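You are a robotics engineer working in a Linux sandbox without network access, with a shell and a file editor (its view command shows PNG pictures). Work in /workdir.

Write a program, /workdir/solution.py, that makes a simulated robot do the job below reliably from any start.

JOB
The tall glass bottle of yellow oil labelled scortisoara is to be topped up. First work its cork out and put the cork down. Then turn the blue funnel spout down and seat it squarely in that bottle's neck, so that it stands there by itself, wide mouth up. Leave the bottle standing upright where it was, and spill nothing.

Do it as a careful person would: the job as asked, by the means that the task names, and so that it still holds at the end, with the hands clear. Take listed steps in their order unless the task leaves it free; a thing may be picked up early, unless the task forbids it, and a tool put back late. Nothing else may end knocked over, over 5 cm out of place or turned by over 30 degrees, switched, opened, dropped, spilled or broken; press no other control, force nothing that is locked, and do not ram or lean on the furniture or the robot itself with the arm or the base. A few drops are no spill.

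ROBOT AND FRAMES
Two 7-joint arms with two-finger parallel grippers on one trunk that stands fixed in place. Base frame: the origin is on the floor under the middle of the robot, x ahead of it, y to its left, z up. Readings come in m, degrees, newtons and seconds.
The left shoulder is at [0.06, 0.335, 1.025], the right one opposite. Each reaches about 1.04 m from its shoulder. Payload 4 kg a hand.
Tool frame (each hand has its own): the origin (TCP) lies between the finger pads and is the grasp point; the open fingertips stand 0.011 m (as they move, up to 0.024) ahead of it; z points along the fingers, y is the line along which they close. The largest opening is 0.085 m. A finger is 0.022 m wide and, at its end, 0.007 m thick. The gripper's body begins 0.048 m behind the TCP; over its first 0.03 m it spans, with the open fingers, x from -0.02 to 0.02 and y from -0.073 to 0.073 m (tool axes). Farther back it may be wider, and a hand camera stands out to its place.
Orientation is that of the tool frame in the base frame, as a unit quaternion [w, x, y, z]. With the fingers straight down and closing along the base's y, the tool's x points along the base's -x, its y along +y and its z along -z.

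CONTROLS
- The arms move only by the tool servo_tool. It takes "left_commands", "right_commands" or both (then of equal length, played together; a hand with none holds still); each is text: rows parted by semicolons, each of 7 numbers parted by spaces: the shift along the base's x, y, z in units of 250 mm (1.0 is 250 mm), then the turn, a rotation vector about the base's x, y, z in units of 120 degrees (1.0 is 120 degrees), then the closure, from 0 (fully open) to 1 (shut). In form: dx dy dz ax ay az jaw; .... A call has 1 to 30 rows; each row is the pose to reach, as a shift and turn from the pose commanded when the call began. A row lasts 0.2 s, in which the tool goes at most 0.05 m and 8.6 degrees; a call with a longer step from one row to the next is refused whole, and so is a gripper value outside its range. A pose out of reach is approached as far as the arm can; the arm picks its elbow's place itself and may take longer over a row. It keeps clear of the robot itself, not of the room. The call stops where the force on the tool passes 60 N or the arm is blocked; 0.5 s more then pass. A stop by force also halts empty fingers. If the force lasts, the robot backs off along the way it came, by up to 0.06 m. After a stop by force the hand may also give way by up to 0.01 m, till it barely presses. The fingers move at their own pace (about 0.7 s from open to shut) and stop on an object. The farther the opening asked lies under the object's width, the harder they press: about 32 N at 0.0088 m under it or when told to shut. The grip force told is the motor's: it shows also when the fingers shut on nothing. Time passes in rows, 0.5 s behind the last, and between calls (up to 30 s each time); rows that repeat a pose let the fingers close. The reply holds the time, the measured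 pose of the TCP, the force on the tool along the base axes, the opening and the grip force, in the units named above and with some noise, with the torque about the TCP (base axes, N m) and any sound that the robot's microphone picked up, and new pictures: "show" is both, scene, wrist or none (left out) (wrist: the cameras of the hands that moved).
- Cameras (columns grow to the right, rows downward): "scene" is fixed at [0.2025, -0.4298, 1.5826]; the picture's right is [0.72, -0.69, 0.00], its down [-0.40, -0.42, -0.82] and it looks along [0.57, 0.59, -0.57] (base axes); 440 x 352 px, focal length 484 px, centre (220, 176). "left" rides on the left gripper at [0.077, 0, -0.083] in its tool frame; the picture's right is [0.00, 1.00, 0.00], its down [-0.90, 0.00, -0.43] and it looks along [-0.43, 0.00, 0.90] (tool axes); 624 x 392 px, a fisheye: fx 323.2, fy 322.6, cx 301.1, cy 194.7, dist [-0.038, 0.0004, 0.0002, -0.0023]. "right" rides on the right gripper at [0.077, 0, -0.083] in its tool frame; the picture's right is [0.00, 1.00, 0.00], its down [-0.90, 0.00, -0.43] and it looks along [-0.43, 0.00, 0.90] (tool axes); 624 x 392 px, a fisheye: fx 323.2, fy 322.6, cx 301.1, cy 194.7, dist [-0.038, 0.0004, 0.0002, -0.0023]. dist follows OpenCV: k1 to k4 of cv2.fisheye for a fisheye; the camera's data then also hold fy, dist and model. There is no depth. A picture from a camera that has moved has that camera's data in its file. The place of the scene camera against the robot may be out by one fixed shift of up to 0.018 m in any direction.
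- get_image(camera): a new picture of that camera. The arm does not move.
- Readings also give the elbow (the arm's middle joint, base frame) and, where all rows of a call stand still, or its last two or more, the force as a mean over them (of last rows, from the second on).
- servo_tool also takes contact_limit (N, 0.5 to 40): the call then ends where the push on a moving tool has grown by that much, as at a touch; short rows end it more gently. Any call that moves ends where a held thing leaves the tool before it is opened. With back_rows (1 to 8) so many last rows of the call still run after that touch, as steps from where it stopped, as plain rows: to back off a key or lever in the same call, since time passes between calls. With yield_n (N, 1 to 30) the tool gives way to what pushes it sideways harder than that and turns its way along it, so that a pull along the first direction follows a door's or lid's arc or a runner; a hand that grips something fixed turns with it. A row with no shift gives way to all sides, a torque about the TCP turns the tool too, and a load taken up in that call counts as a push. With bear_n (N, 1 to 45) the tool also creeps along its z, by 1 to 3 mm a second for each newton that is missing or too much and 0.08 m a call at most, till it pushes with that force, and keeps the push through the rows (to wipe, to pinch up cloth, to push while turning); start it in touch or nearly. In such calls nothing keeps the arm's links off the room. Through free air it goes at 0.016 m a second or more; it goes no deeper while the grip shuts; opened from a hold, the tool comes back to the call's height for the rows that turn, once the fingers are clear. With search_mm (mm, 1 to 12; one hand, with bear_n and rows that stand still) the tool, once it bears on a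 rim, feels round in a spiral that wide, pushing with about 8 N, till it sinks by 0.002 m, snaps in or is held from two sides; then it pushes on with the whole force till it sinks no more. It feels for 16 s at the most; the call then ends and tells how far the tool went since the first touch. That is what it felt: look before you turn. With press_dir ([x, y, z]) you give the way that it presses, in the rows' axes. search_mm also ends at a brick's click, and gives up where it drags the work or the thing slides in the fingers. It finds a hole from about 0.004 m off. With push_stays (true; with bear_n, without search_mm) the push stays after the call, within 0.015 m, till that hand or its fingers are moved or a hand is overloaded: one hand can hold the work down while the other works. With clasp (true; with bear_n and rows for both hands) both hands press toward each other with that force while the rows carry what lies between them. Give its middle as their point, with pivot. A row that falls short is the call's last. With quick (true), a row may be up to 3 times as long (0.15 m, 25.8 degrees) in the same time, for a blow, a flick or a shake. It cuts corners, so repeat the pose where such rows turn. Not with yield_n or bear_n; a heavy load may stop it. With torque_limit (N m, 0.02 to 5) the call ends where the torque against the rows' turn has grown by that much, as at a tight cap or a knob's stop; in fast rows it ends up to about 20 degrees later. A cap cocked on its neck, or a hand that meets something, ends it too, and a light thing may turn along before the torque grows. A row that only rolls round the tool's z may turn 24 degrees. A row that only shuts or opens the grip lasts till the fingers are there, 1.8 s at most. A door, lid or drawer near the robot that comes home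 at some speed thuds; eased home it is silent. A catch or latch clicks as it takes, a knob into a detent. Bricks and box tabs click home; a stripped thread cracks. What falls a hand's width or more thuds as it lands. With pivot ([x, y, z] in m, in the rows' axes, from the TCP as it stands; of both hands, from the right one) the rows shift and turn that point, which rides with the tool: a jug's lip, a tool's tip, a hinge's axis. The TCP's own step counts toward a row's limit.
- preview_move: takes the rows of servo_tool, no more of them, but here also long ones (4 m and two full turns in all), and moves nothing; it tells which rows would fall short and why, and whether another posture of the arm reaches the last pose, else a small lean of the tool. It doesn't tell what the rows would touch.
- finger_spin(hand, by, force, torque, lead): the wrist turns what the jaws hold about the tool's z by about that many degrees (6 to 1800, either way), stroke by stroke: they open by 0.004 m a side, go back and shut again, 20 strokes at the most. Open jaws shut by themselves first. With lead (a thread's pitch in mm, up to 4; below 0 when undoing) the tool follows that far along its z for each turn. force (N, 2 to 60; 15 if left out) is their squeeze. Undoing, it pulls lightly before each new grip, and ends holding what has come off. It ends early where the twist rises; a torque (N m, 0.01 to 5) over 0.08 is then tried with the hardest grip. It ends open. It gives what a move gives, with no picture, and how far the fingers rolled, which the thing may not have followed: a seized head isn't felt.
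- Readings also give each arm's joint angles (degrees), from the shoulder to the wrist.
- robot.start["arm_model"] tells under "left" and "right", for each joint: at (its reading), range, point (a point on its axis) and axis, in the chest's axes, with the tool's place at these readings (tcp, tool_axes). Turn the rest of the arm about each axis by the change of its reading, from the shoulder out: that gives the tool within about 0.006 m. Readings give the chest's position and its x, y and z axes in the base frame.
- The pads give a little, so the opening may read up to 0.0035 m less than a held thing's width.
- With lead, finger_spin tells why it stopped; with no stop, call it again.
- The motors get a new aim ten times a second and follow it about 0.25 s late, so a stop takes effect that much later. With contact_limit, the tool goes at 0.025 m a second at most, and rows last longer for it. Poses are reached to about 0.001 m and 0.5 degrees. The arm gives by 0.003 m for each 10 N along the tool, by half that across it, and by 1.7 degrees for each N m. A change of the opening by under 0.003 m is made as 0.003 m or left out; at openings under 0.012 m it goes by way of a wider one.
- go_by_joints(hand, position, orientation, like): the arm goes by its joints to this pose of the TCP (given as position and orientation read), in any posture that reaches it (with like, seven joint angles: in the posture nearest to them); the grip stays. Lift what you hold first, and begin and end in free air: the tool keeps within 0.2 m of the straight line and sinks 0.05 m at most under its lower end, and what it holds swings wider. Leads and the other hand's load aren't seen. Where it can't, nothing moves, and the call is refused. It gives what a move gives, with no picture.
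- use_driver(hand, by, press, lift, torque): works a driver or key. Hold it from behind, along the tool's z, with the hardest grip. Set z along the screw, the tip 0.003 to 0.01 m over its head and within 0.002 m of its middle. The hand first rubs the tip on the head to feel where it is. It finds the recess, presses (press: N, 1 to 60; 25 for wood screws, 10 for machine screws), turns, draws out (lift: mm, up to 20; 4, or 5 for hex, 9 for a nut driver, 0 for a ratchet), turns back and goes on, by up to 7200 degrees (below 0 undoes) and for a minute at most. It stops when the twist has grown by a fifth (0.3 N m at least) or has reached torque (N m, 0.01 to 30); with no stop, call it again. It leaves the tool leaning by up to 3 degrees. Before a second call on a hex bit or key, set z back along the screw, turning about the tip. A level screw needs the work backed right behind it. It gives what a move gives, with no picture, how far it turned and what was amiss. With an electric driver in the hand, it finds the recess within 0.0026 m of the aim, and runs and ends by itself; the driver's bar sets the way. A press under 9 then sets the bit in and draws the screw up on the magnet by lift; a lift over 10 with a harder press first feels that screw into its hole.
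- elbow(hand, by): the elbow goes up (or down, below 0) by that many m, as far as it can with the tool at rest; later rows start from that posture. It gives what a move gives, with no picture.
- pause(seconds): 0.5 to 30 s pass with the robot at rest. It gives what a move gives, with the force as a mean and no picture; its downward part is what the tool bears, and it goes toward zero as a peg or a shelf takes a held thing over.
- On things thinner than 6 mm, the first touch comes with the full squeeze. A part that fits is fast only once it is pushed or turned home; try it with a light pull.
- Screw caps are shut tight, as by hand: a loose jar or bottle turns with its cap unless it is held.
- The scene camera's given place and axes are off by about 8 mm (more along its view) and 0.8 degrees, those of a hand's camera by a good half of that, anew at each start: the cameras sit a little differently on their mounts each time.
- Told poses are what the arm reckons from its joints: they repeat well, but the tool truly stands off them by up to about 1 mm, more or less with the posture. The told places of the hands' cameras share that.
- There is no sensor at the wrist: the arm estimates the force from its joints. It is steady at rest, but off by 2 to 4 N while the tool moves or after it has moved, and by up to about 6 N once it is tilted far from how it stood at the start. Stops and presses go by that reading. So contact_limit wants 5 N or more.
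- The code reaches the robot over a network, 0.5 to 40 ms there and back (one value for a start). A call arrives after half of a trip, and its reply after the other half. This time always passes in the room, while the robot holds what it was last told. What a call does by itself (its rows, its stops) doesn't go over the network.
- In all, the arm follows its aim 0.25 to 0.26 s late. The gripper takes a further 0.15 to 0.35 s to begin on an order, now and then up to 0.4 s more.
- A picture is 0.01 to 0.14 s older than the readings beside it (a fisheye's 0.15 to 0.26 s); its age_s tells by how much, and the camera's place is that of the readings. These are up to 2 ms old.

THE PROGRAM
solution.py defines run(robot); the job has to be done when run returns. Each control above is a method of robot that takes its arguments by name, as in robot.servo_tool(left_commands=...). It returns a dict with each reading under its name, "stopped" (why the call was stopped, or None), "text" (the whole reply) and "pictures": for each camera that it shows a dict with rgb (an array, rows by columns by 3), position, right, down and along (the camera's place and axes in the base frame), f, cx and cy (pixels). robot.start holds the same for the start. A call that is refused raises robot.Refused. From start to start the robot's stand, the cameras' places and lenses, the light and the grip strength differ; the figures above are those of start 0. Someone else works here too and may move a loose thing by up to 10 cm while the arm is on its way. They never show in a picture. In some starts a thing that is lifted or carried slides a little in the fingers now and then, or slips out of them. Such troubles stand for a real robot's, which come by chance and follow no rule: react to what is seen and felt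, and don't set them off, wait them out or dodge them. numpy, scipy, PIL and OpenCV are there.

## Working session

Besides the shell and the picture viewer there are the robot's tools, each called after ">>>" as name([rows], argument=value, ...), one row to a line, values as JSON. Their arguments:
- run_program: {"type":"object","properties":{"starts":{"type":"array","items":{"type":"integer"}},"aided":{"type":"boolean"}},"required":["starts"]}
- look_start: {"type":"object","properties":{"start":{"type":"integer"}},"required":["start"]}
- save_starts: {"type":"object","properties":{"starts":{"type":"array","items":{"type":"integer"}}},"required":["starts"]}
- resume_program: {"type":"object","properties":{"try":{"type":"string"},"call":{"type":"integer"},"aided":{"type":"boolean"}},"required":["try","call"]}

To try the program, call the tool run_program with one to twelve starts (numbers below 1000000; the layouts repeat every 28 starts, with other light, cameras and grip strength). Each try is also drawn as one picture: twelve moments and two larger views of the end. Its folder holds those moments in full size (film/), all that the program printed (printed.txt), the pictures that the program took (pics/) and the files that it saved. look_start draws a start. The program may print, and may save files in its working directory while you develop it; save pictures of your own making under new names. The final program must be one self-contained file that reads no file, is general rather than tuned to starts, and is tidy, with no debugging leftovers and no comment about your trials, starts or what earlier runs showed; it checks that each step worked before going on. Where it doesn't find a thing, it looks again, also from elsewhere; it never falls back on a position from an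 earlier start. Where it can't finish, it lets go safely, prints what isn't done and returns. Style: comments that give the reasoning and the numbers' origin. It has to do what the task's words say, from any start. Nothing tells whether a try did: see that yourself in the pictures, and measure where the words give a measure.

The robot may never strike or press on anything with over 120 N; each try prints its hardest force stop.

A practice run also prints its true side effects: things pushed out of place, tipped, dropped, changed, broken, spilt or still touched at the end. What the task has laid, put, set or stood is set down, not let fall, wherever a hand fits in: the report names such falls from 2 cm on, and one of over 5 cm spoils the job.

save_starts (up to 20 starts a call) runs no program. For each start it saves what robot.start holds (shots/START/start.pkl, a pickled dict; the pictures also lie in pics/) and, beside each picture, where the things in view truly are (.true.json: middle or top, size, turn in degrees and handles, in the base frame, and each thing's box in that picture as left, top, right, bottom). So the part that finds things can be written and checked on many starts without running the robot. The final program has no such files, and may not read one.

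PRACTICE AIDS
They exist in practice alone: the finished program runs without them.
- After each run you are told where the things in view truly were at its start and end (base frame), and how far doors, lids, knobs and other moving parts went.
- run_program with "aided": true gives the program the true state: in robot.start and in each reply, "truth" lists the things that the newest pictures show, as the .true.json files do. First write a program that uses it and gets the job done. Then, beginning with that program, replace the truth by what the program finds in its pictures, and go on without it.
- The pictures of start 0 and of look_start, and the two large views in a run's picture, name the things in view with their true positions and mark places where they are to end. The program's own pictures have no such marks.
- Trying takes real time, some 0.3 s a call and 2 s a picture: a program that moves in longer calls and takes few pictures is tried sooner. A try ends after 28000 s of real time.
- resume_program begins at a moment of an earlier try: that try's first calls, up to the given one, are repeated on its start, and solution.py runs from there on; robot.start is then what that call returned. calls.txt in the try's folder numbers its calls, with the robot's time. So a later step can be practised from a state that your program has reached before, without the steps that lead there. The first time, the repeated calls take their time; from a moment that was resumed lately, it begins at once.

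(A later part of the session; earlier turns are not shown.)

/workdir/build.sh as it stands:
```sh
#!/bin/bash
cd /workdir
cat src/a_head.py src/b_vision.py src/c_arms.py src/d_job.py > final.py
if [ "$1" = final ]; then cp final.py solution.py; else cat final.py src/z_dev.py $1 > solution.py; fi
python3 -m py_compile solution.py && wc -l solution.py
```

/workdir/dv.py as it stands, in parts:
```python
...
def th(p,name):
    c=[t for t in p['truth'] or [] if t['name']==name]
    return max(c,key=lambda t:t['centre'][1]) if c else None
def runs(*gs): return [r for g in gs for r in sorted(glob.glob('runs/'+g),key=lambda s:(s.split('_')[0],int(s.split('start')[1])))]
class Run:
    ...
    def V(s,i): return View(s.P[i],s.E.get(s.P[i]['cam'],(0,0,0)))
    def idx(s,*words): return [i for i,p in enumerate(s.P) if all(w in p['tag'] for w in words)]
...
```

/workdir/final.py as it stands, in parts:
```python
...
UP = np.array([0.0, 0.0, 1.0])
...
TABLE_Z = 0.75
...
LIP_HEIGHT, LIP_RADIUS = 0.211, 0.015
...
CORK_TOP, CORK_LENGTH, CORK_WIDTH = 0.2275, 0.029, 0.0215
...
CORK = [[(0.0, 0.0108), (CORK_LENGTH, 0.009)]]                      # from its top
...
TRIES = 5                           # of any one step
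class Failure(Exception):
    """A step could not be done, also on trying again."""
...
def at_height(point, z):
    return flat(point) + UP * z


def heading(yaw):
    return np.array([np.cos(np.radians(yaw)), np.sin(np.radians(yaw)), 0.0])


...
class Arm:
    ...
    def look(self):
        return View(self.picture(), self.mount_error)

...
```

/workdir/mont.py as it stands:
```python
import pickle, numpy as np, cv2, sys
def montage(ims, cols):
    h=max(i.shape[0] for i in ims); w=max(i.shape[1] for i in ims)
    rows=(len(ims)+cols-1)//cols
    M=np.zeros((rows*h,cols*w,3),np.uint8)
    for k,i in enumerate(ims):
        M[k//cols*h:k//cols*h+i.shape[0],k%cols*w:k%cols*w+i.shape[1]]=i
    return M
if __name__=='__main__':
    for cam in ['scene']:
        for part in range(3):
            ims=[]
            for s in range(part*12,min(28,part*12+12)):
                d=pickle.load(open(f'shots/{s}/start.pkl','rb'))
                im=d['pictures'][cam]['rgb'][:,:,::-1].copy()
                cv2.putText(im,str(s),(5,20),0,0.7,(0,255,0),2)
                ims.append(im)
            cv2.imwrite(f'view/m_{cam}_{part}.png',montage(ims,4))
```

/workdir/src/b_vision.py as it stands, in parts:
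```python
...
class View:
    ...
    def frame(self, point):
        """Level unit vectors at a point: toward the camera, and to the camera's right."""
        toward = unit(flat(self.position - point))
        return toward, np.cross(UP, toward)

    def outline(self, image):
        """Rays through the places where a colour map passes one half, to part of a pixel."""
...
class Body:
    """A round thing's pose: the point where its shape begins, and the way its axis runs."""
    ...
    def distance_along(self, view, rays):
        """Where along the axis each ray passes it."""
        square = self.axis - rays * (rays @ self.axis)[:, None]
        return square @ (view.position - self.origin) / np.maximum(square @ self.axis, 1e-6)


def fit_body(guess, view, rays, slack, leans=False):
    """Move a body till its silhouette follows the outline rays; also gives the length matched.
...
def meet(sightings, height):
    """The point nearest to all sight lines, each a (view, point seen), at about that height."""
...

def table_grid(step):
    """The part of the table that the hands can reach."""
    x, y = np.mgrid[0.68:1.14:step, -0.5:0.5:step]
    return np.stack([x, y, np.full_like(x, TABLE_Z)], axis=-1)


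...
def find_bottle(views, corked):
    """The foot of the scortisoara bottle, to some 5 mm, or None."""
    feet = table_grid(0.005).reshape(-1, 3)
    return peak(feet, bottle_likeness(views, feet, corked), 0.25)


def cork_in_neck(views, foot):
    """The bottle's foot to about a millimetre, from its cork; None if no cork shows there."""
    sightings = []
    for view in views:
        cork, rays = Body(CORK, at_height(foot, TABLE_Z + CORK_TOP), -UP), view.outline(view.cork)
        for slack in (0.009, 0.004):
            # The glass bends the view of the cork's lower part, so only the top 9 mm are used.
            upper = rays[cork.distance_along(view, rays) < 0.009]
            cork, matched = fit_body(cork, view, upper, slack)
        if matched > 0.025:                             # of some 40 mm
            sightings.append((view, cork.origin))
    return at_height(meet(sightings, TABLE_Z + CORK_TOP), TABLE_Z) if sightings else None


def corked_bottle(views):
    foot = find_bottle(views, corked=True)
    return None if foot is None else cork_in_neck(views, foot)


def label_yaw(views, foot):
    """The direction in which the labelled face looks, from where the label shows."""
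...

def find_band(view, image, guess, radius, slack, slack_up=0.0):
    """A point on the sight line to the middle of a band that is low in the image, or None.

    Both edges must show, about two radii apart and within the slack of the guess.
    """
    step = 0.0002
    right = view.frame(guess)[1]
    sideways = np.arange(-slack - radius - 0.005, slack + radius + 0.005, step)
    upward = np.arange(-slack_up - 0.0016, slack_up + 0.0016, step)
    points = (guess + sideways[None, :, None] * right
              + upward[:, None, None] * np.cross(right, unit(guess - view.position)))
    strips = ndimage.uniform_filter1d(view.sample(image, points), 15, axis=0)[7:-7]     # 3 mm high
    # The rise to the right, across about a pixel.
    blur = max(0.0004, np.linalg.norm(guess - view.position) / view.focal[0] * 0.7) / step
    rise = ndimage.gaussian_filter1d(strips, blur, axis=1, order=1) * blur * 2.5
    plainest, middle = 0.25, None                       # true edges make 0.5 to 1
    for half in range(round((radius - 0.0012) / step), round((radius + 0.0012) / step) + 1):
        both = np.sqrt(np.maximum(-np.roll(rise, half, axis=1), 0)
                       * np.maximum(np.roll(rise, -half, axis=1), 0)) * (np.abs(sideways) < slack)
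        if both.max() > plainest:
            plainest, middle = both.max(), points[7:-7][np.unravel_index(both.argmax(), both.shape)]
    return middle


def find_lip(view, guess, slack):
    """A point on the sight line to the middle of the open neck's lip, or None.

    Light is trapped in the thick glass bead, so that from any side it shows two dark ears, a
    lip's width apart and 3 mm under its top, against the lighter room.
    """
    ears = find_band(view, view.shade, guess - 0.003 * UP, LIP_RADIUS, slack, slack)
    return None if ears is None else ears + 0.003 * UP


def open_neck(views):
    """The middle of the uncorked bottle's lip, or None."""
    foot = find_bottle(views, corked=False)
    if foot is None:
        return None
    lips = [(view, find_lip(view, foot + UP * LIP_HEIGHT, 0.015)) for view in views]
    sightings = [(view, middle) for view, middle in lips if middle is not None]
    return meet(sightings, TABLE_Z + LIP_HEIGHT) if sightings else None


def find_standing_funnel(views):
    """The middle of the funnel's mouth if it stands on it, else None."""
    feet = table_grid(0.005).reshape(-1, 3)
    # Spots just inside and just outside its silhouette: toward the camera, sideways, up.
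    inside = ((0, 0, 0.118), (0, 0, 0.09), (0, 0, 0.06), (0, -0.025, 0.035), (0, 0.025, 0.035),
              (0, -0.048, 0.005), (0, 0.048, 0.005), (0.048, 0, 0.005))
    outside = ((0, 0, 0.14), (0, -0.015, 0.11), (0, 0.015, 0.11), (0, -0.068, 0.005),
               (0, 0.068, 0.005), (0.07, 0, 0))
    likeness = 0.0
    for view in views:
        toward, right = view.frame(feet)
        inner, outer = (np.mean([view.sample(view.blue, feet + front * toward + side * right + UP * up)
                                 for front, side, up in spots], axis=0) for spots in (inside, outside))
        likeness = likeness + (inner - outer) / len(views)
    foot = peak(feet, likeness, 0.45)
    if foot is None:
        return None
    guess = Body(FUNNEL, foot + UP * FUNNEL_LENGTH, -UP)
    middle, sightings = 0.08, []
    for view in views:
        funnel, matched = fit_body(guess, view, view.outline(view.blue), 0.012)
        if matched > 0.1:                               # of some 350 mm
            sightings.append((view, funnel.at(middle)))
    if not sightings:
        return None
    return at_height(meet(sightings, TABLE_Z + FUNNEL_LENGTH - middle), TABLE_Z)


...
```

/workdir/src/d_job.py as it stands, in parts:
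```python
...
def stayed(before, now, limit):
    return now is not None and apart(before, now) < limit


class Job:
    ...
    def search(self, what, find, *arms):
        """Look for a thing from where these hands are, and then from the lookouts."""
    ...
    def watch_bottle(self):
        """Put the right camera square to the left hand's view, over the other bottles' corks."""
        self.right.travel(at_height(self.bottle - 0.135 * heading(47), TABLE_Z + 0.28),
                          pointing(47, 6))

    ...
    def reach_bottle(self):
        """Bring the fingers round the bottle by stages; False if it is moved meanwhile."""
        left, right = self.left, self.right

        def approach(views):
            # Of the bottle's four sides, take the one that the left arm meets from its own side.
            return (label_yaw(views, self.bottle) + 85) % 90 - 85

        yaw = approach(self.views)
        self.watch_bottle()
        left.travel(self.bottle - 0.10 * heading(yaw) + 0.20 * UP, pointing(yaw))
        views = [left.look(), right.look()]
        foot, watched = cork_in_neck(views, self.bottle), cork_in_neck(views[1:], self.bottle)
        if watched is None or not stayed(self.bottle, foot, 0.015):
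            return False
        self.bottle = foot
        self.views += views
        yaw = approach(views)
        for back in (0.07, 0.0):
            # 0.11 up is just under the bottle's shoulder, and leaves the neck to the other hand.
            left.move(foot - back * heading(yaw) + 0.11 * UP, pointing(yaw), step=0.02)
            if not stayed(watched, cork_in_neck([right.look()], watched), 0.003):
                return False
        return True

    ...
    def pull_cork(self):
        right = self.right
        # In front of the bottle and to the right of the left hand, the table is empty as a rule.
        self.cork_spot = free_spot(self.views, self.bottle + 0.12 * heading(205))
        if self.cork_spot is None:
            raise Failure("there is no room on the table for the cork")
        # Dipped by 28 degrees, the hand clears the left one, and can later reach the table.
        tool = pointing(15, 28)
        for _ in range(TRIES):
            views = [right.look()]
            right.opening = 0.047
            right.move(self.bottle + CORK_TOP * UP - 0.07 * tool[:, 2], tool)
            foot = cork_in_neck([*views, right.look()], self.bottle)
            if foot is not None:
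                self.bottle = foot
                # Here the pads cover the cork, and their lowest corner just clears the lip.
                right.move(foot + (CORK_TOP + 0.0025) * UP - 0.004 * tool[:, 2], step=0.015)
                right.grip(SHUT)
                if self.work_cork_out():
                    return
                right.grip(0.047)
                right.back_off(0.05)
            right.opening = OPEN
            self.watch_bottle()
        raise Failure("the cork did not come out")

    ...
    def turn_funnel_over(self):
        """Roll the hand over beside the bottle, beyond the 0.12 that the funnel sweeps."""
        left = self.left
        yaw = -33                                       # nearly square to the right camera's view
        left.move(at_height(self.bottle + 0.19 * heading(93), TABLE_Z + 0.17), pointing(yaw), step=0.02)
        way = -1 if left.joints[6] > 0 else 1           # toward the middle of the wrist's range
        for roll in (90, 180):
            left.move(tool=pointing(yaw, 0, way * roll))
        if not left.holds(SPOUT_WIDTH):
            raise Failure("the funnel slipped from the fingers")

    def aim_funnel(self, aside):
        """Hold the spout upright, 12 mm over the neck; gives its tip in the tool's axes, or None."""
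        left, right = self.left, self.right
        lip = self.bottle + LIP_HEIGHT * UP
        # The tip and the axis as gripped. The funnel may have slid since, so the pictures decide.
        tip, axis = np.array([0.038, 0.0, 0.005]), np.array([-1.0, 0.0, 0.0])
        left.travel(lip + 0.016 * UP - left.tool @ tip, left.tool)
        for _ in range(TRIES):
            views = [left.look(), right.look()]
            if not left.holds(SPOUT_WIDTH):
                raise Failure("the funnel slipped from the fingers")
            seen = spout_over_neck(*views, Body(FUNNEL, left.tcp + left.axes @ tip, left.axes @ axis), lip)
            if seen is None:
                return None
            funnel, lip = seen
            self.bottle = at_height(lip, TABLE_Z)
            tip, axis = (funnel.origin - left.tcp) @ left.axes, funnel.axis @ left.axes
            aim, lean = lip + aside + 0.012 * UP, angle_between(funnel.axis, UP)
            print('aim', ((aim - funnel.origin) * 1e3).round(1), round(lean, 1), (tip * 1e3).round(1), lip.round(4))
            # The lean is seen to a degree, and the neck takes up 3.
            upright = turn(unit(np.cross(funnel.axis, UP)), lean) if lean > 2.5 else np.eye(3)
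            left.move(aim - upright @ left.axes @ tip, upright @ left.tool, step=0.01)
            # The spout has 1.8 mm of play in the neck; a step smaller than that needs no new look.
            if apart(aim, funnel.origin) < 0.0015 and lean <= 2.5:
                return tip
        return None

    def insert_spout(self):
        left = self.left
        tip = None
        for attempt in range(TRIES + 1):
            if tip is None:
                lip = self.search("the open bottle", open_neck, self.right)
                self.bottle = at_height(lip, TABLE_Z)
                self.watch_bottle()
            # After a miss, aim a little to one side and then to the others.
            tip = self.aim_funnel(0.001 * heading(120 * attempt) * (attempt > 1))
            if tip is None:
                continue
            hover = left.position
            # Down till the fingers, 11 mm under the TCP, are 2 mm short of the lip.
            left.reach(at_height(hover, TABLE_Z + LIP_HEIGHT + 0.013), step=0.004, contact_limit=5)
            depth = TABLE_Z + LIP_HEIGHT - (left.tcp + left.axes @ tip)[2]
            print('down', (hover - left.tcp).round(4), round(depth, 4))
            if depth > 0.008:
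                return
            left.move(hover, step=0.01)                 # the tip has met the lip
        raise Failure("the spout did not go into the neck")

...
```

View /workdir/view/v.png

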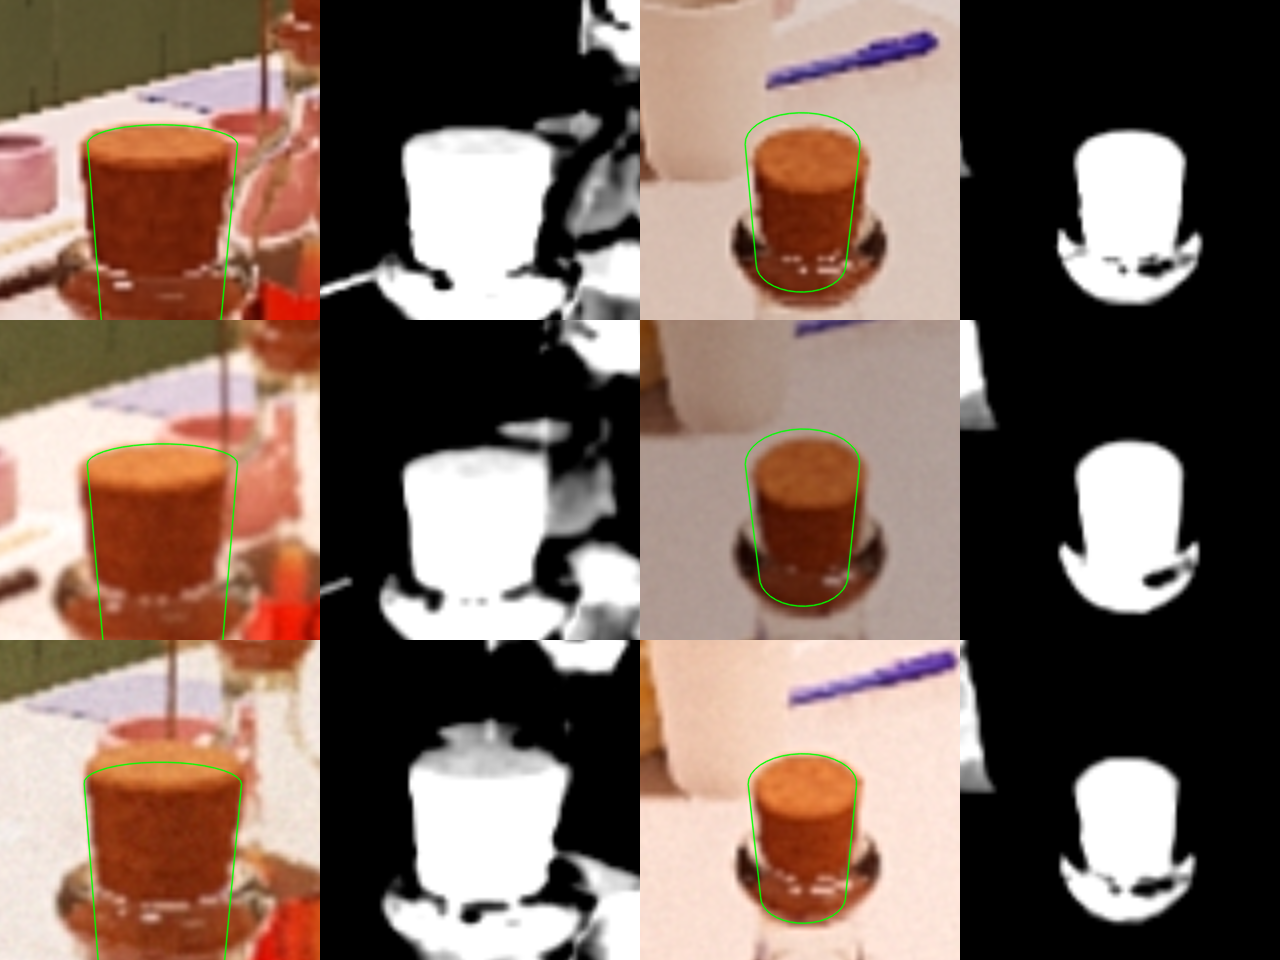

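```bash
cd /workdir; cat > t2.py <<'E'
from dv import *
import os
def cork2(views, foot):
    sightings = []
    for view in views:
        top = at_height(foot, TABLE_Z + CORK_TOP)
        middle = find_band(view, -view.cork, top - 0.006 * UP, CORK[0][0][1] - 0.0004, 0.012, 0.003)
        if middle is None: continue
        right=view.frame(top)[1]
        cork, rays = Body(CORK, top + right*(right@(middle-top)), -UP), view.outline(view.cork)
        for slack in (0.005, 0.003):
            upper = rays[cork.distance_along(view, rays) < 0.009]
            cork, matched = fit_body(cork, view, upper, slack)
        if matched > 0.025:
            sightings.append((view, cork.origin))
    return at_height(meet(sightings, TABLE_Z + CORK_TOP), TABLE_Z) if sightings else None
f=lambda x,b: np.array([np.nan]*2) if x is None else (x-b)[:2]*1e3
for r in runs('015_*','013_*','012_*'):
    if not os.path.exists(r+'/pics.pkl'): continue
    R=Run(r)
    i=R.idx('reach_bottle','left')[0]
    b=at_height(np.array(th(R.P[i],'oil bottle')['centre']),TABLE_Z)
    s=R.idx('search<hold'); F=[R.V(s[0]),R.V(s[1])]
    coarse=find_bottle(F,True)
    far=cork2(F,coarse)
    L,Rr=R.V(i),R.V(i+1)
    c=R.idx('pull_cork'); C=[R.V(c[0]),R.V(c[1])]; b2=at_height(np.array(th(R.P[c[0]],'oil bottle')['centre']),TABLE_Z)
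    worst=[np.max([np.linalg.norm(f(fn([L,Rr],b+0.006*heading(45*k)),b)) for k in range(8)]) for fn in (cork_in_neck,cork2)]
    print(r[5:],'coarse',f(coarse,b),'far',f(far,b),'both',f(cork2([L,Rr],far),b),'R',f(cork2([Rr],far),b),'worst',np.array(worst),'pull',f(cork_in_neck(C,b2),b2),f(cork2(C,b2),b2))
E
python3 t2.py
```

```text
015_start20 coarse [ 3.4  0.4] far [ 0.4 -1.2] both [ 0.0 -0.4] R [ 0.7  0.1] worst [ 0.6  0.5] pull [-0.5 -0.7] [-0.5 -0.7]
015_start21 coarse [-1.5  3.0] far [-1.6  2.0] both [-1.0  0.3] R [-2.2 -1.4] worst [ 1.1  1.1] pull [-2.1 -0.5] [-2.1 -0.5]
015_start22 coarse [ 7.6  9.8] far [ 0.1  3.1] both [-0.6  1.5] R [ 0.3  3.2] worst [ 1.6  1.6] pull [-0.5  1.3] [-0.5  1.3]
015_start23 coarse [ 6.0 -2.0] far [ 1.7 -1.4] both [ 0.3  0.2] R [ 1.6  0.9] worst [ 0.7  0.6] pull [-0.8  0.3] [-0.8  0.3]
015_start24 coarse [ 1.0  3.0] far [ 0.9  0.0] both [-0.4 -0.6] R [-0.3 -1.1] worst [ 1.4  0.9] pull [-0.1  0.3] [-0.1  0.3]
015_start25 coarse [ 1.0  3.0] far [ 2.2  1.1] both [-0.3 -0.2] R [ 0.2  0.2] worst [ 1.4  0.7] pull [-0.5 -0.5] [-0.5 -0.5]
015_start26 coarse [ 1.0  3.0] far [-1.7  1.2] both [-1.4  0.2] R [-2.8 -1.0] worst [ 10.1   1.6] pull [-1.9  0.7] [-1.9  0.7]
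015_start27 coarse [ 6.0 -2.0] far [ 1.8 -0.3] both [ 1.3 -0.1] R [-0.2 -2.3] worst [ 2.4  1.3] pull [-0.1 -1.2] [-0.1 -1.2]
015_start28 coarse [-2.4 -5.2] far [ 0.7  1.3] both [ 0.9 -1.3] R [-3.2 -5.4] worst [ 6.8  2.5] pull [-1.7 -2.6] [-1.7 -2.6]
015_start29 coarse [-1.6  3.0] far [-3.0  3.4] both [-1.2 -0.2] R [-3.6 -1.9] worst [ 1.3  2.3] pull [-2.0  0.3] [-2.0  0.3]
015_start30 coarse [ 1.0 -2.0] far [ 0.2 -0.7] both [-0.1 -1.1] R [-2.8 -3.8] worst [ 4.9  1.6] pull [-2.7 -1.1] [-2.7 -1.1]
015_start31 coarse [ 6.0  0.4] far [ 5.4  0.2] both [ 0.4 -2.1] R [-0.4 -1.7] worst [ 2.3  2.3] pull [-0.5 -0.0] [-0.5 -0.0]
013_start3 coarse [ 1.0  3.0] far [-0.7  1.8] both [ 0.4  1.2] R [-1.2 -0.5] worst [ 1.3  1.3] pull [-2.0 -0.9] [-2.0 -0.9]
013_start13 coarse [ 3.3  3.0] far [ 2.7  0.7] both [-0.6 -0.8] R [ 0.1 -0.6] worst [ 1.1  1.1] pull [-0.5 -0.7] [-0.5 -0.7]
013_start14 coarse [ 1.0  3.0] far [-0.3  0.4] both [-1.0 -0.8] R [ 0.5  0.6] worst [ 1.6  1.6] pull [-1.5 -0.3] [-1.5 -0.3]
013_start15 coarse [ 6.0  3.0] far [ 4.7  1.0] both [ 2.1 -0.0] R [ 1.6 -0.3] worst [ 2.3  2.4] pull [ 0.2 -0.8] [ 0.2 -0.8]
013_start16 coarse [ 8.7  3.0] far [-1.4 -2.1] both [-1.7 -1.1] R [ 2.7  2.7] worst [ 2.1  2.1] pull [ 0.9  1.2] [ 0.9  1.2]
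013_start17 coarse [ 1.0 -2.0] far [ 1.3 -2.0] both [ 0.6 -1.0] R [-2.2 -3.9] worst [ 1.3  2.5] pull [-1.3 -1.8] [-1.3 -1.8]
013_start18 coarse [ 1.0  3.0] far [ 0.7  5.3] both [-0.2  0.8] R [-1.0 -0.4] worst [ 1.4  0.8] pull [-2.0 -0.2] [-2.0 -0.2]
013_start19 coarse [ 3.5  3.0] far [ 3.8 -0.1] both [ 1.2  0.7] R [ 0.5  0.1] worst [ 1.4  1.4] pull [ 0.1  0.7] [ 0.1  0.7]
012_start3 coarse [ 1.0  3.0] far [-0.3  2.0] both [ 0.3  1.3] R [-1.3 -0.3] worst [ 1.3  1.4] pull [-1.3 -0.1] [-1.3 -0.1]
012_start11 coarse [ 1.0 -2.0] far [ 1.2 -2.4] both [ 0.9 -1.1] R [-1.6 -3.9] worst [ 4.4  3.2] pull [-1.7 -1.5] [-1.7 -1.5]
```

```bash
cd /workdir; python3 - <<'E'
import re
s=open('src/b_vision.py').read()
# move find_band ahead of cork_in_neck
a=s.index('def find_band'); b=s.index('def find_lip')
band=s[a:b]; s=s[:a]+s[b:]
c=s.index('def table_grid'); s=s[:c]+band+s[c:]
old=s[s.index('def cork_in_neck'):s.index('def corked_bottle')]
new='''def cork_in_neck(views, foot):
    """The bottle's foot to about 2 mm, from its cork; None if no cork shows there."""
    top, sightings = at_height(foot, TABLE_Z + CORK_TOP), []
    for view in views:
        # Red things behind it can have its colour, so its two flanks are found first, as a pair.
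        middle = find_band(view, -view.cork, top - 0.006 * UP, CORK_WIDTH / 2, 0.012, 0.003)
        if middle is None:
            continue
        right, rays = view.frame(top)[1], view.outline(view.cork)
        cork = Body(CORK, top + right * (right @ (middle - top)), -UP)
        for slack in (0.005, 0.003):
            # The glass bends the view of the cork's lower part, so only the top 9 mm are used.
            upper = rays[cork.distance_along(view, rays) < 0.009]
            cork, matched = fit_body(cork, view, upper, slack)
        if matched > 0.025:                             # of some 40 mm
            sightings.append((view, cork.origin))
    return at_height(meet(sightings, TABLE_Z + CORK_TOP), TABLE_Z) if sightings else None


'''
s=s.replace(old,new)
old=s[s.index('def open_neck'):s.index('def find_standing_funnel')]
new='''def open_neck(views, foot):
    """The bottle's foot to some 5 mm, from its bare lip; None if no lip shows there."""
    lips = [(view, find_lip(view, foot + UP * LIP_HEIGHT, 0.015)) for view in views]
    sightings = [(view, middle) for view, middle in lips if middle is not None]
    return at_height(meet(sightings, TABLE_Z + LIP_HEIGHT), TABLE_Z) if sightings else None


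def open_bottle(views):
    foot = find_bottle(views, corked=False)
    return None if foot is None else open_neck(views, foot)


'''
s=s.replace(old,new)
open('src/b_vision.py','w').write(s)

s=open('src/d_job.py').read()
s=s.replace('''                self.bottle = foot
                # Here the pads''','''                # Here the pads''')
s=s.replace("yaw = -33  ","yaw = -21  ")
s=s.replace('''            if tip is None:
                lip = self.search("the open bottle", open_neck, self.right)
                self.bottle = at_height(lip, TABLE_Z)
                self.watch_bottle()
''','''            if tip is None:
                self.find_neck(afresh=attempt > 0)
''')
s=s.replace('''    def aim_funnel(self, aside):''','''    def find_neck(self, afresh):
        """See from close by that the open bottle is where it was let go, or find its new place."""
        for _ in range(TRIES):
            self.watch_bottle()
            foot = open_neck([self.right.look()], self.bottle)
            if stayed(self.bottle, foot, 0.02 if afresh else 0.009):
                self.bottle = foot if afresh else self.bottle
                return
            self.bottle, afresh = self.search("the open bottle", open_bottle, self.right), True
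        raise Failure("the bottle's neck was not found")

    def aim_funnel(self, aside):''')
open('src/d_job.py','w').write(s)
E
./build.sh
```

```text
948 solution.py
```

>>> run_program(starts=[22,32,33,34,35,36,37,38,39,40,41,42], aided=true)

```text
start 22: the program ran to its end; ended at 124 s after 88 calls; force stops 0; side effects: none; picture: runs/016_start22/film.png
truly, at the start (base frame, m): oil bottle middle [0.889, 0.012, 0.855], turned -52.0 degrees; funnel middle [0.88, 0.19, 0.812], turned -90.0 degrees
truly, at the end (base frame, m): oil bottle middle [0.89, 0.011, 0.855], turned -54.0 degrees; funnel middle [0.896, 0.018, 0.976], turned 51.0 degrees; cork middle [0.883, -0.126, 0.964], turned -16.0 degrees; cork middle [0.884, -0.203, 0.963], turned -1.0 degrees; cork middle [0.97, -0.166, 0.968], turned -15.0 degrees; oil bottle middle [0.883, -0.126, 0.856], turned -16.0 degrees; cork middle [0.889, -0.281, 0.965], turned -36.0 degrees; oil bottle middle [0.884, -0.203, 0.855], turned -1.0 degrees; cork middle [0.95, -0.286, 0.966], turned -35.0 degrees; oil bottle middle [0.97, -0.166, 0.858], turned -15.0 degrees; oil bottle middle [0.889, -0.281, 0.856], turned -36.0 degrees; oil bottle middle [0.95, -0.286, 0.857], turned -35.0 degrees; pliers handle middle [1.071, -0.277, 0.762], turned to -0.0 degrees (shut 0.0, open 7.0); tall paper cup middle [1.098, 0.302, 0.801], turned -22.0 degrees
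truly, parts that move: tare button slides from 0 (shut) to 1 (open) mm: -0 at the start, -0 to -0 on the way, -0 at the end; pliers handle turns from 0 (shut) to 7 (open) degrees: -0 at the start, -0 to -0 on the way, -0 at the end; scale power button slides from 0 (shut) to 1 (open) mm: -0 at the start, -0 to -0 on the way, -0 at the end
aim [ 1.7 -4.3 -6. ] 0.8 [35.8 -0.4  0.5] [0.8857 0.0101 0.961 ]
aim [ 0.2  0.2 -0.1] 0.7 [35.9 -0.4  0.5] [0.8857 0.0101 0.961 ]
down [0.     0.0006 0.0347] 0.0227
seat (np.float64(0.045275436843648764), np.float64(1.1643413655990646))

start 32: the program ran to its end; ended at 123 s after 83 calls; force stops 0; side effects: none; picture: runs/016_start32/film.png
truly, at the start (base frame, m): oil bottle middle [0.889, -0.038, 0.855], turned -52.0 degrees; funnel middle [0.88, 0.14, 0.812], turned -90.0 degrees
truly, at the end (base frame, m): oil bottle middle [0.889, -0.039, 0.855], turned -52.0 degrees; funnel middle [0.894, -0.031, 0.976], turned 54.0 degrees; cork middle [0.883, -0.176, 0.964], turned -16.0 degrees; cork middle [0.884, -0.253, 0.963], turned -1.0 degrees; cork middle [0.97, -0.216, 0.968], turned -15.0 degrees; oil bottle middle [0.883, -0.176, 0.856], turned -16.0 degrees; cork middle [0.889, -0.331, 0.965], turned -36.0 degrees; cork middle [0.784, -0.088, 0.764], turned -52.0 degrees; oil bottle middle [0.884, -0.253, 0.855], turned -1.0 degrees; cork middle [0.95, -0.336, 0.966], turned -35.0 degrees; oil bottle middle [0.97, -0.216, 0.858], turned -15.0 degrees; oil bottle middle [0.889, -0.331, 0.856], turned -36.0 degrees; oil bottle middle [0.95, -0.336, 0.857], turned -35.0 degrees; pliers handle middle [1.071, -0.327, 0.762], turned to -0.0 degrees (shut 0.0, open 7.0); scale power button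 middle [0.926, -0.456, 0.769], slid to -0.0 (shut 0.0, open 0.001); tall paper cup middle [1.098, 0.252, 0.801], turned -22.0 degrees
truly, parts that move: tare button slides from 0 (shut) to 1 (open) mm: -0 at the start, -0 to -0 on the way, -0 at the end; pliers handle turns from 0 (shut) to 7 (open) degrees: -0 at the start, -0 to -0 on the way, -0 at the end; scale power button slides from 0 (shut) to 1 (open) mm: -0 at the start, -0 to -0 on the way, -0 at the end
aim [-0.6 -1.  -4. ] 0.1 [38.3  2.8  6.6] [ 0.8904 -0.0368  0.961 ]
down [ 0.0001 -0.0004  0.0376] 0.0256
seat (np.float64(0.045346606664800726), np.float64(1.4974254113602168))

start 33: the program ran to its end; ended at 120 s after 88 calls; force stops 0; side effects: none; picture: runs/016_start33/film.png
truly, at the start (base frame, m): oil bottle middle [0.889, 0.012, 0.855], turned -52.0 degrees; funnel middle [0.88, 0.19, 0.812], turned -90.0 degrees
truly, at the end (base frame, m): oil bottle middle [0.889, 0.012, 0.855], turned -52.0 degrees; funnel middle [0.895, 0.02, 0.976], turned 53.0 degrees; cork middle [0.883, -0.126, 0.964], turned -16.0 degrees; cork middle [0.884, -0.203, 0.963], turned -1.0 degrees; cork middle [0.97, -0.166, 0.968], turned -15.0 degrees; oil bottle middle [0.883, -0.126, 0.856], turned -16.0 degrees; cork middle [0.889, -0.281, 0.965], turned -36.0 degrees; oil bottle middle [0.884, -0.203, 0.855], turned -1.0 degrees; cork middle [0.95, -0.286, 0.966], turned -35.0 degrees; oil bottle middle [0.97, -0.166, 0.858], turned -15.0 degrees; oil bottle middle [0.889, -0.281, 0.856], turned -36.0 degrees; oil bottle middle [0.95, -0.286, 0.857], turned -35.0 degrees; pliers handle middle [1.071, -0.277, 0.762], turned to -0.0 degrees (shut 0.0, open 7.0); tall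 paper cup middle [1.098, 0.302, 0.801], turned -22.0 degrees
truly, parts that move: tare button slides from 0 (shut) to 1 (open) mm: -0 at the start, -0 to -0 on the way, -0 at the end; pliers handle turns from 0 (shut) to 7 (open) degrees: -0 at the start, -0 to -0 on the way, -0 at the end; scale power button slides from 0 (shut) to 1 (open) mm: -0 at the start, -0 to -0 on the way, -0 at the end
aim [ 1.5 -1.  -6.8] 0.1 [35.2  0.7  3.2] [0.8882 0.0118 0.961 ]
aim [ 0.3 -0.   0.1] 0.1 [35.8  0.4  2.8] [0.8881 0.0117 0.961 ]
down [-0.0001 -0.0003  0.0351] 0.0231
seat (np.float64(0.04576156637110396), np.float64(1.2026856905789138))

start 34: the program ran to its end; ended at 184 s after 163 calls; force stops 0; side effects: none; picture: runs/016_start34/film.png
truly, at the start (base frame, m): oil bottle middle [0.889, -0.088, 0.855], turned -52.0 degrees; funnel middle [0.88, 0.09, 0.812], turned -90.0 degrees
truly, at the end (base frame, m): oil bottle middle [0.889, -0.089, 0.855], turned -52.0 degrees; funnel middle [0.894, -0.081, 0.976], turned 54.0 degrees; cork middle [0.883, -0.226, 0.964], turned -16.0 degrees; cork middle [0.884, -0.303, 0.963], turned -1.0 degrees; cork middle [0.97, -0.266, 0.968], turned -15.0 degrees; cork middle [0.782, -0.141, 0.764], turned -67.0 degrees; oil bottle middle [0.883, -0.226, 0.856], turned -16.0 degrees; cork middle [0.889, -0.381, 0.965], turned -36.0 degrees; oil bottle middle [0.884, -0.303, 0.855], turned -1.0 degrees; cork middle [0.95, -0.386, 0.966], turned -35.0 degrees; oil bottle middle [0.97, -0.266, 0.858], turned -15.0 degrees; oil bottle middle [0.889, -0.381, 0.856], turned -36.0 degrees; oil bottle middle [0.95, -0.386, 0.857], turned -35.0 degrees; tare button middle [0.829, -0.519, 0.769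], slid to -0.0 (shut 0.0, open 0.001); tall paper cup middle [1.098, 0.202, 0.801], turned -22.0 degrees; pliers handle middle [1.071, -0.377, 0.762], turned to -0.0 degrees (shut 0.0, open 7.0)
truly, parts that move: tare button slides from 0 (shut) to 1 (open) mm: -0 at the start, -0 to -0 on the way, -0 at the end; pliers handle turns from 0 (shut) to 7 (open) degrees: -0 at the start, -0 to -0 on the way, -0 at the end; scale power button slides from 0 (shut) to 1 (open) mm: -0 at the start, -0 to -0 on the way, -0 at the end
aim [ 20.6  -7.1 -11.8] 4.6 [ 30.6   1.  -14.7] [ 0.8919 -0.0881  0.961 ]
aim [-11.4   3.2   0.2] 0.4 [31.3  1.7 -6.3] [ 0.8879 -0.0867  0.961 ]
aim [-3.1  0.7 -0.1] 0.3 [31.2  1.8 -2.1] [ 0.8887 -0.0872  0.961 ]
aim [ 13.    1.8 -10.3] 0.3 [31.4  1.8 -3.1] [ 0.8923 -0.0876  0.961 ]
aim [ 5.8 -3.1  0.2] 0.4 [ 31.    1.1 -14. ] [ 0.8878 -0.087   0.961 ]
aim [-1.6  0.5  0. ] 0.4 [31.5  1.6 -6.9] [ 0.8931 -0.0888  0.961 ]
aim [-1.5  1.4 -0. ] 0.4 [31.4  1.6 -6.2] [ 0.8923 -0.0882  0.961 ]
aim [ 5.3 -1.2  0. ] 0.4 [ 31.    0.8 -13.1] [ 0.8907 -0.0881  0.961 ]
aim [ 25.8  -5.6 -12.4] 1.9 [28.6  1.5 -6.6] [ 0.891  -0.0877  0.961 ]
aim [ 2.  -1.3  0.4] 2.0 [ 29.1   1.6 -10. ] [ 0.8901 -0.0878  0.961 ]
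aim [ 1.3  0.4 -0. ] 2.2 [29.1  1.4 -9. ] [ 0.892  -0.0884  0.961 ]
down [ 0.0002 -0.0005  0.0282] 0.0162
seat (np.float64(0.0457126023741381), np.float64(2.1464072665847542))

start 35: the program ran to its end; ended at 124 s after 88 calls; force stops 0; side effects: none; picture: runs/016_start35/film.png
truly, at the start (base frame, m): oil bottle middle [0.889, -0.038, 0.855], turned -52.0 degrees; funnel middle [0.88, 0.14, 0.812], turned -90.0 degrees
truly, at the end (base frame, m): oil bottle middle [0.89, -0.038, 0.855], turned -50.0 degrees; funnel middle [0.895, -0.03, 0.976], turned 55.0 degrees; cork middle [0.883, -0.176, 0.964], turned -16.0 degrees; cork middle [0.884, -0.253, 0.963], turned -1.0 degrees; cork middle [0.97, -0.216, 0.968], turned -15.0 degrees; oil bottle middle [0.883, -0.176, 0.856], turned -16.0 degrees; cork middle [0.889, -0.331, 0.965], turned -36.0 degrees; oil bottle middle [0.884, -0.253, 0.855], turned -1.0 degrees; oil bottle middle [0.97, -0.216, 0.858], turned -15.0 degrees; oil bottle middle [0.889, -0.331, 0.856], turned -36.0 degrees; oil bottle middle [0.95, -0.336, 0.857], turned -35.0 degrees; pliers handle middle [1.071, -0.327, 0.762], turned to -0.0 degrees (shut 0.0, open 7.0); tall paper cup middle [1.098, 0.252, 0.801], turned -22.0 degrees
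truly, parts that move: tare button slides from 0 (shut) to 1 (open) mm: -0 at the start, -0 to -0 on the way, -0 at the end; pliers handle turns from 0 (shut) to 7 (open) degrees: -0 at the start, -0 to -0 on the way, -0 at the end; scale power button slides from 0 (shut) to 1 (open) mm: -0 at the start, -0 to -0 on the way, -0 at the end
aim [-3.2 -0.2 -3.3] 0.2 [38.6  3.4 10.1] [ 0.8922 -0.0366  0.961 ]
aim [-0.2  0.2 -0.1] 0.4 [39.1  3.3 10.2] [ 0.8922 -0.0366  0.961 ]
down [ 0.0001 -0.0005  0.0381] 0.0261
seat (np.float64(0.045919795897520266), np.float64(1.9718020890872152))

start 36: the program ran to its end; ended at 173 s after 121 calls; force stops 0; side effects: none; picture: runs/016_start36/film.png
truly, at the start (base frame, m): oil bottle middle [0.889, 0.012, 0.855], turned -52.0 degrees; funnel middle [0.88, 0.19, 0.812], turned -90.0 degrees
truly, at the end (base frame, m): oil bottle middle [0.889, 0.011, 0.855], turned -52.0 degrees; funnel middle [0.897, 0.018, 0.982], turned 45.0 degrees; cork middle [0.883, -0.126, 0.964], turned -16.0 degrees; cork middle [0.884, -0.203, 0.963], turned -1.0 degrees; cork middle [0.97, -0.166, 0.968], turned -15.0 degrees; oil bottle middle [0.883, -0.126, 0.856], turned -16.0 degrees; cork middle [0.785, -0.04, 0.764], turned -58.0 degrees; cork middle [0.889, -0.281, 0.965], turned -36.0 degrees; oil bottle middle [0.884, -0.203, 0.855], turned -1.0 degrees; cork middle [0.95, -0.286, 0.966], turned -35.0 degrees; oil bottle middle [0.97, -0.166, 0.858], turned -15.0 degrees; oil bottle middle [0.889, -0.281, 0.856], turned -36.0 degrees; oil bottle middle [0.95, -0.286, 0.857], turned -35.0 degrees; pliers handle middle [1.071, -0.277, 0.762], turned to -0.0 degrees (shut 0.0, open 7.0); tall paper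 cup middle [1.098, 0.302, 0.801], turned -22.0 degrees
truly, parts that move: tare button slides from 0 (shut) to 1 (open) mm: -0 at the start, -0 to -0 on the way, -0 at the end; pliers handle turns from 0 (shut) to 7 (open) degrees: -0 at the start, -0 to -0 on the way, -0 at the end; scale power button slides from 0 (shut) to 1 (open) mm: -0 at the start, -0 to -0 on the way, -0 at the end
aim [ 0.3 -1.8 -3.8] 0.1 [38.2  3.6  5.7] [0.8903 0.0142 0.961 ]
aim [ 0.3 -0.2  0.8] 0.3 [38.6  3.5  5.7] [0.8901 0.014  0.961 ]
down [ 0.0001 -0.0005  0.0381] 0.0261
seat (np.float64(0.03907611467525618), np.float64(0.936405185922357))
seat (np.float64(0.03734302100558984), np.float64(1.6829071090093406))
seat (np.float64(0.03733600900867362), np.float64(1.9228755488897682))
seat (np.float64(0.039446798300620145), np.float64(1.1620451018669997))

start 37: the program ran to its end; ended at 128 s after 88 calls; force stops 0; side effects: none; picture: runs/016_start37/film.png
truly, at the start (base frame, m): oil bottle middle [0.889, -0.038, 0.855], turned -52.0 degrees; funnel middle [0.88, 0.14, 0.812], turned -90.0 degrees
truly, at the end (base frame, m): oil bottle middle [0.89, -0.038, 0.855], turned -52.0 degrees; funnel middle [0.896, -0.03, 0.976], turned 53.0 degrees; cork middle [0.883, -0.176, 0.964], turned -16.0 degrees; cork middle [0.884, -0.253, 0.963], turned -1.0 degrees; cork middle [0.97, -0.216, 0.968], turned -15.0 degrees; oil bottle middle [0.883, -0.176, 0.856], turned -16.0 degrees; cork middle [0.784, -0.088, 0.764], turned -53.0 degrees; cork middle [0.889, -0.331, 0.965], turned -36.0 degrees; oil bottle middle [0.884, -0.253, 0.855], turned -1.0 degrees; cork middle [0.95, -0.336, 0.966], turned -35.0 degrees; oil bottle middle [0.97, -0.216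, 0.858], turned -15.0 degrees; oil bottle middle [0.889, -0.331, 0.856], turned -36.0 degrees; oil bottle middle [0.95, -0.336, 0.857], turned -35.0 degrees; tare button middle [0.829, -0.469, 0.769], slid to -0.0 (shut 0.0, open 0.001); pliers handle middle [1.071, -0.327, 0.762], turned to -0.0 degrees (shut 0.0, open 7.0); scale power button middle [0.926, -0.456, 0.769], slid to -0.0 (shut 0.0, open 0.001)
truly, parts that move: tare button slides from 0 (shut) to 1 (open) mm: -0 at the start, -0 to -0 on the way, -0 at the end; pliers handle turns from 0 (shut) to 7 (open) degrees: -0 at the start, -0 to -0 on the way, -0 at the end; scale power button slides from 0 (shut) to 1 (open) mm: -0 at the start, -0 to -0 on the way, -0 at the end
aim [ 3.1 -1.2  0. ] 0.3 [41.3 -1.3  1.7] [ 0.8877 -0.0412  0.961 ]
aim [-0.2 -0.1 -0.2] 0.3 [41.  -1.2  1.9] [ 0.8876 -0.0413  0.961 ]
down [0.0003 0.     0.0399] 0.0279
seat (np.float64(0.04712558588130711), np.float64(0.6343683092565939))

start 38: the program ran to its end; ended at 121 s after 83 calls; force stops 0; side effects: none; picture: runs/016_start38/film.png
truly, at the start (base frame, m): oil bottle middle [0.889, 0.012, 0.855], turned -52.0 degrees; funnel middle [0.88, 0.19, 0.812], turned -90.0 degrees
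truly, at the end (base frame, m): oil bottle middle [0.89, 0.012, 0.855], turned -52.0 degrees; funnel middle [0.895, 0.02, 0.976], turned 53.0 degrees; cork middle [0.883, -0.126, 0.964], turned -16.0 degrees; cork middle [0.884, -0.203, 0.963], turned -1.0 degrees; cork middle [0.97, -0.166, 0.968], turned -15.0 degrees; oil bottle middle [0.883, -0.126, 0.856], turned -16.0 degrees; cork middle [0.889, -0.281, 0.965], turned -36.0 degrees; cork middle [0.785, -0.039, 0.764], turned -52.0 degrees; oil bottle middle [0.884, -0.203, 0.855], turned -1.0 degrees; oil bottle middle [0.97, -0.166, 0.858], turned -15.0 degrees; oil bottle middle [0.889, -0.281, 0.856], turned -36.0 degrees; oil bottle middle [0.95, -0.286, 0.857], turned -35.0 degrees; pliers handle middle [1.071, -0.277, 0.762], turned to -0.0 degrees (shut 0.0, open 7.0); tall paper cup middle [1.098, 0.302, 0.801], turned -22.0 degrees
truly, parts that move: tare button slides from 0 (shut) to 1 (open) mm: -0 at the start, -0 to -0 on the way, -0 at the end; pliers handle turns from 0 (shut) to 7 (open) degrees: -0 at the start, -0 to -0 on the way, -0 at the end; scale power button slides from 0 (shut) to 1 (open) mm: -0 at the start, -0 to -0 on the way, -0 at the end
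aim [ 0.3 -1.2 -8.5] 0.3 [34.  -0.9  4.8] [0.8882 0.0097 0.961 ]
down [ 0.0004 -0.0007  0.0331] 0.0211
seat (np.float64(0.046662136456131265), np.float64(1.1828310834451021))

start 39: the program ran to its end; ended at 122 s after 88 calls; force stops 0; side effects: none; picture: runs/016_start39/film.png
truly, at the start (base frame, m): oil bottle middle [0.889, -0.038, 0.855], turned -52.0 degrees; funnel middle [0.88, 0.14, 0.812], turned -90.0 degrees
truly, at the end (base frame, m): oil bottle middle [0.889, -0.039, 0.855], turned -51.0 degrees; funnel middle [0.894, -0.031, 0.976], turned 54.0 degrees; cork middle [0.883, -0.176, 0.964], turned -16.0 degrees; cork middle [0.884, -0.253, 0.963], turned -1.0 degrees; cork middle [0.97, -0.216, 0.968], turned -15.0 degrees; oil bottle middle [0.883, -0.176, 0.856], turned -16.0 degrees; cork middle [0.889, -0.331, 0.965], turned -36.0 degrees; oil bottle middle [0.884, -0.253, 0.855], turned -1.0 degrees; cork middle [0.95, -0.336, 0.966], turned -35.0 degrees; oil bottle middle [0.97, -0.216, 0.858], turned -15.0 degrees; oil bottle middle [0.889, -0.331, 0.856], turned -36.0 degrees; oil bottle middle [0.95, -0.336, 0.857], turned -35.0 degrees; tare button middle [0.829, -0.469, 0.769], slid to -0.0 (shut 0.0, open 0.001); pliers handle middle [1.071, -0.327, 0.762], turned to -0.0 degrees (shut 0.0, open 7.0); scale power button middle [0.926, -0.456, 0.769], slid to -0.0 (shut 0.0, open 0.001); tall paper cup middle [1.098, 0.252, 0.801], turned -22.0 degrees
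truly, parts that move: tare button slides from 0 (shut) to 1 (open) mm: -0 at the start, -0 to -0 on the way, -0 at the end; pliers handle turns from 0 (shut) to 7 (open) degrees: -0 at the start, -0 to -0 on the way, -0 at the end; scale power button slides from 0 (shut) to 1 (open) mm: -0 at the start, -0 to -0 on the way, -0 at the end
aim [ -1.5  -0.3 -12.2] 0.1 [30.3  0.3  6.1] [ 0.8876 -0.0394  0.961 ]
aim [ 0.3 -0.3 -1.4] 0.0 [29.2 -0.2  6. ] [ 0.8875 -0.0396  0.961 ]
down [ 0.0003 -0.0005  0.0284] 0.0164
seat (np.float64(0.045662617285157525), np.float64(1.6450262885480993))

start 40: the program ran to its end; ended at 123 s after 88 calls; force stops 0; side effects: none; picture: runs/016_start40/film.png
truly, at the start (base frame, m): oil bottle middle [0.889, 0.012, 0.855], turned -52.0 degrees; funnel middle [0.88, 0.19, 0.812], turned -90.0 degrees
truly, at the end (base frame, m): oil bottle middle [0.888, 0.011, 0.855], turned -54.0 degrees; funnel middle [0.894, 0.019, 0.976], turned 51.0 degrees; cork middle [0.883, -0.126, 0.964], turned -16.0 degrees; cork middle [0.884, -0.203, 0.963], turned -1.0 degrees; cork middle [0.97, -0.166, 0.968], turned -15.0 degrees; oil bottle middle [0.883, -0.126, 0.856], turned -16.0 degrees; cork middle [0.889, -0.281, 0.965], turned -36.0 degrees; oil bottle middle [0.884, -0.203, 0.855], turned -1.0 degrees; cork middle [0.95, -0.286, 0.966], turned -35.0 degrees; oil bottle middle [0.97, -0.166, 0.858], turned -15.0 degrees; oil bottle middle [0.889, -0.281, 0.856], turned -36.0 degrees; oil bottle middle [0.95, -0.286, 0.857], turned -35.0 degrees; pliers handle middle [1.071, -0.277, 0.762], turned to -0.0 degrees (shut 0.0, open 7.0); tall paper cup middle [1.098, 0.302, 0.801], turned -22.0 degrees
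truly, parts that move: tare button slides from 0 (shut) to 1 (open) mm: -0 at the start, -0 to -0 on the way, -0 at the end; pliers handle turns from 0 (shut) to 7 (open) degrees: -0 at the start, -0 to -0 on the way, -0 at the end; scale power button slides from 0 (shut) to 1 (open) mm: -0 at the start, -0 to -0 on the way, -0 at the end
aim [ 1.6  0.2 -6.7] 1.3 [36.1  2.7  2.8] [0.8896 0.0123 0.961 ]
aim [ 0.2 -0.   0.1] 1.2 [35.9  2.8  3.1] [0.8896 0.0123 0.961 ]
down [ 0.0001 -0.0007  0.0346] 0.0226
seat (np.float64(0.0468677444351524), np.float64(1.8534859499886764))

start 41: the program ran to its end; ended at 121 s after 83 calls; force stops 0; side effects: none; picture: runs/016_start41/film.png
truly, at the start (base frame, m): oil bottle middle [0.889, -0.038, 0.855], turned -52.0 degrees; funnel middle [0.88, 0.14, 0.812], turned -90.0 degrees
truly, at the end (base frame, m): oil bottle middle [0.889, -0.039, 0.855], turned -53.0 degrees; funnel middle [0.896, -0.031, 0.975], turned 53.0 degrees; cork middle [0.883, -0.176, 0.964], turned -16.0 degrees; cork middle [0.884, -0.253, 0.963], turned -1.0 degrees; cork middle [0.97, -0.216, 0.968], turned -15.0 degrees; oil bottle middle [0.883, -0.176, 0.856], turned -16.0 degrees; cork middle [0.889, -0.331, 0.965], turned -36.0 degrees; oil bottle middle [0.884, -0.253, 0.855], turned -1.0 degrees; cork middle [0.95, -0.336, 0.966], turned -35.0 degrees; oil bottle middle [0.97, -0.216, 0.858], turned -15.0 degrees; oil bottle middle [0.889, -0.331, 0.856], turned -36.0 degrees; oil bottle middle [0.95, -0.336, 0.857], turned -35.0 degrees; pliers handle middle [1.071, -0.327, 0.762], turned to -0.0 degrees (shut 0.0, open 7.0); tall paper cup middle [1.098, 0.252, 0.801], turned -22.0 degrees
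truly, parts that move: tare button slides from 0 (shut) to 1 (open) mm: -0 at the start, -0 to -0 on the way, -0 at the end; pliers handle turns from 0 (shut) to 7 (open) degrees: -0 at the start, -0 to -0 on the way, -0 at the end; scale power button slides from 0 (shut) to 1 (open) mm: -0 at the start, -0 to -0 on the way, -0 at the end
aim [ 1.2 -0.2 -2.5] 0.1 [39.5  0.9  4.2] [ 0.8905 -0.0384  0.961 ]
down [-0.0007  0.0001  0.0385] 0.0265
seat (np.float64(0.04626388717348029), np.float64(2.274233965569641))

start 42: the program ran to its end; ended at 171 s after 121 calls; force stops 0; side effects: none; picture: runs/016_start42/film.png
truly, at the start (base frame, m): oil bottle middle [0.889, 0.012, 0.855], turned -52.0 degrees; funnel middle [0.88, 0.19, 0.812], turned -90.0 degrees
truly, at the end (base frame, m): oil bottle middle [0.888, 0.011, 0.855], turned -49.0 degrees; funnel middle [0.896, 0.018, 0.984], turned 44.0 degrees; cork middle [0.883, -0.126, 0.964], turned -16.0 degrees; cork middle [0.884, -0.203, 0.963], turned -1.0 degrees; cork middle [0.97, -0.166, 0.968], turned -15.0 degrees; oil bottle middle [0.883, -0.126, 0.856], turned -16.0 degrees; cork middle [0.889, -0.281, 0.965], turned -36.0 degrees; oil bottle middle [0.884, -0.203, 0.855], turned -1.0 degrees; cork middle [0.95, -0.286, 0.966], turned -35.0 degrees; oil bottle middle [0.97, -0.166, 0.858], turned -15.0 degrees; oil bottle middle [0.889, -0.281, 0.856], turned -36.0 degrees; oil bottle middle [0.95, -0.286, 0.857], turned -35.0 degrees; pliers handle middle [1.071, -0.277, 0.762], turned to -0.0 degrees (shut 0.0, open 7.0); tall paper cup middle [1.098, 0.302, 0.801], turned -22.0 degrees
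truly, parts that move: tare button slides from 0 (shut) to 1 (open) mm: -0 at the start, -0 to -0 on the way, -0 at the end; pliers handle turns from 0 (shut) to 7 (open) degrees: -0 at the start, -0 to -0 on the way, -0 at the end; scale power button slides from 0 (shut) to 1 (open) mm: -0 at the start, -0 to -0 on the way, -0 at the end
aim [ 0.8 -1.7 -1.5] 0.6 [40.6  2.7  3.5] [0.8886 0.0132 0.961 ]
aim [ 0.5 -0.6 -0.3] 0.4 [40.9  2.8  3.3] [0.8885 0.013  0.961 ]
down [ 0.0003 -0.0009  0.0397] 0.0277
seat (np.float64(0.0399546997312511), np.float64(1.6207265042222734))
seat (np.float64(0.039565334872854185), np.float64(1.7969603043799816))
seat (np.float64(0.03782141818887874), np.float64(1.1007304975375676))
seat (np.float64(0.03914979032401389), np.float64(2.628493948622127))
```

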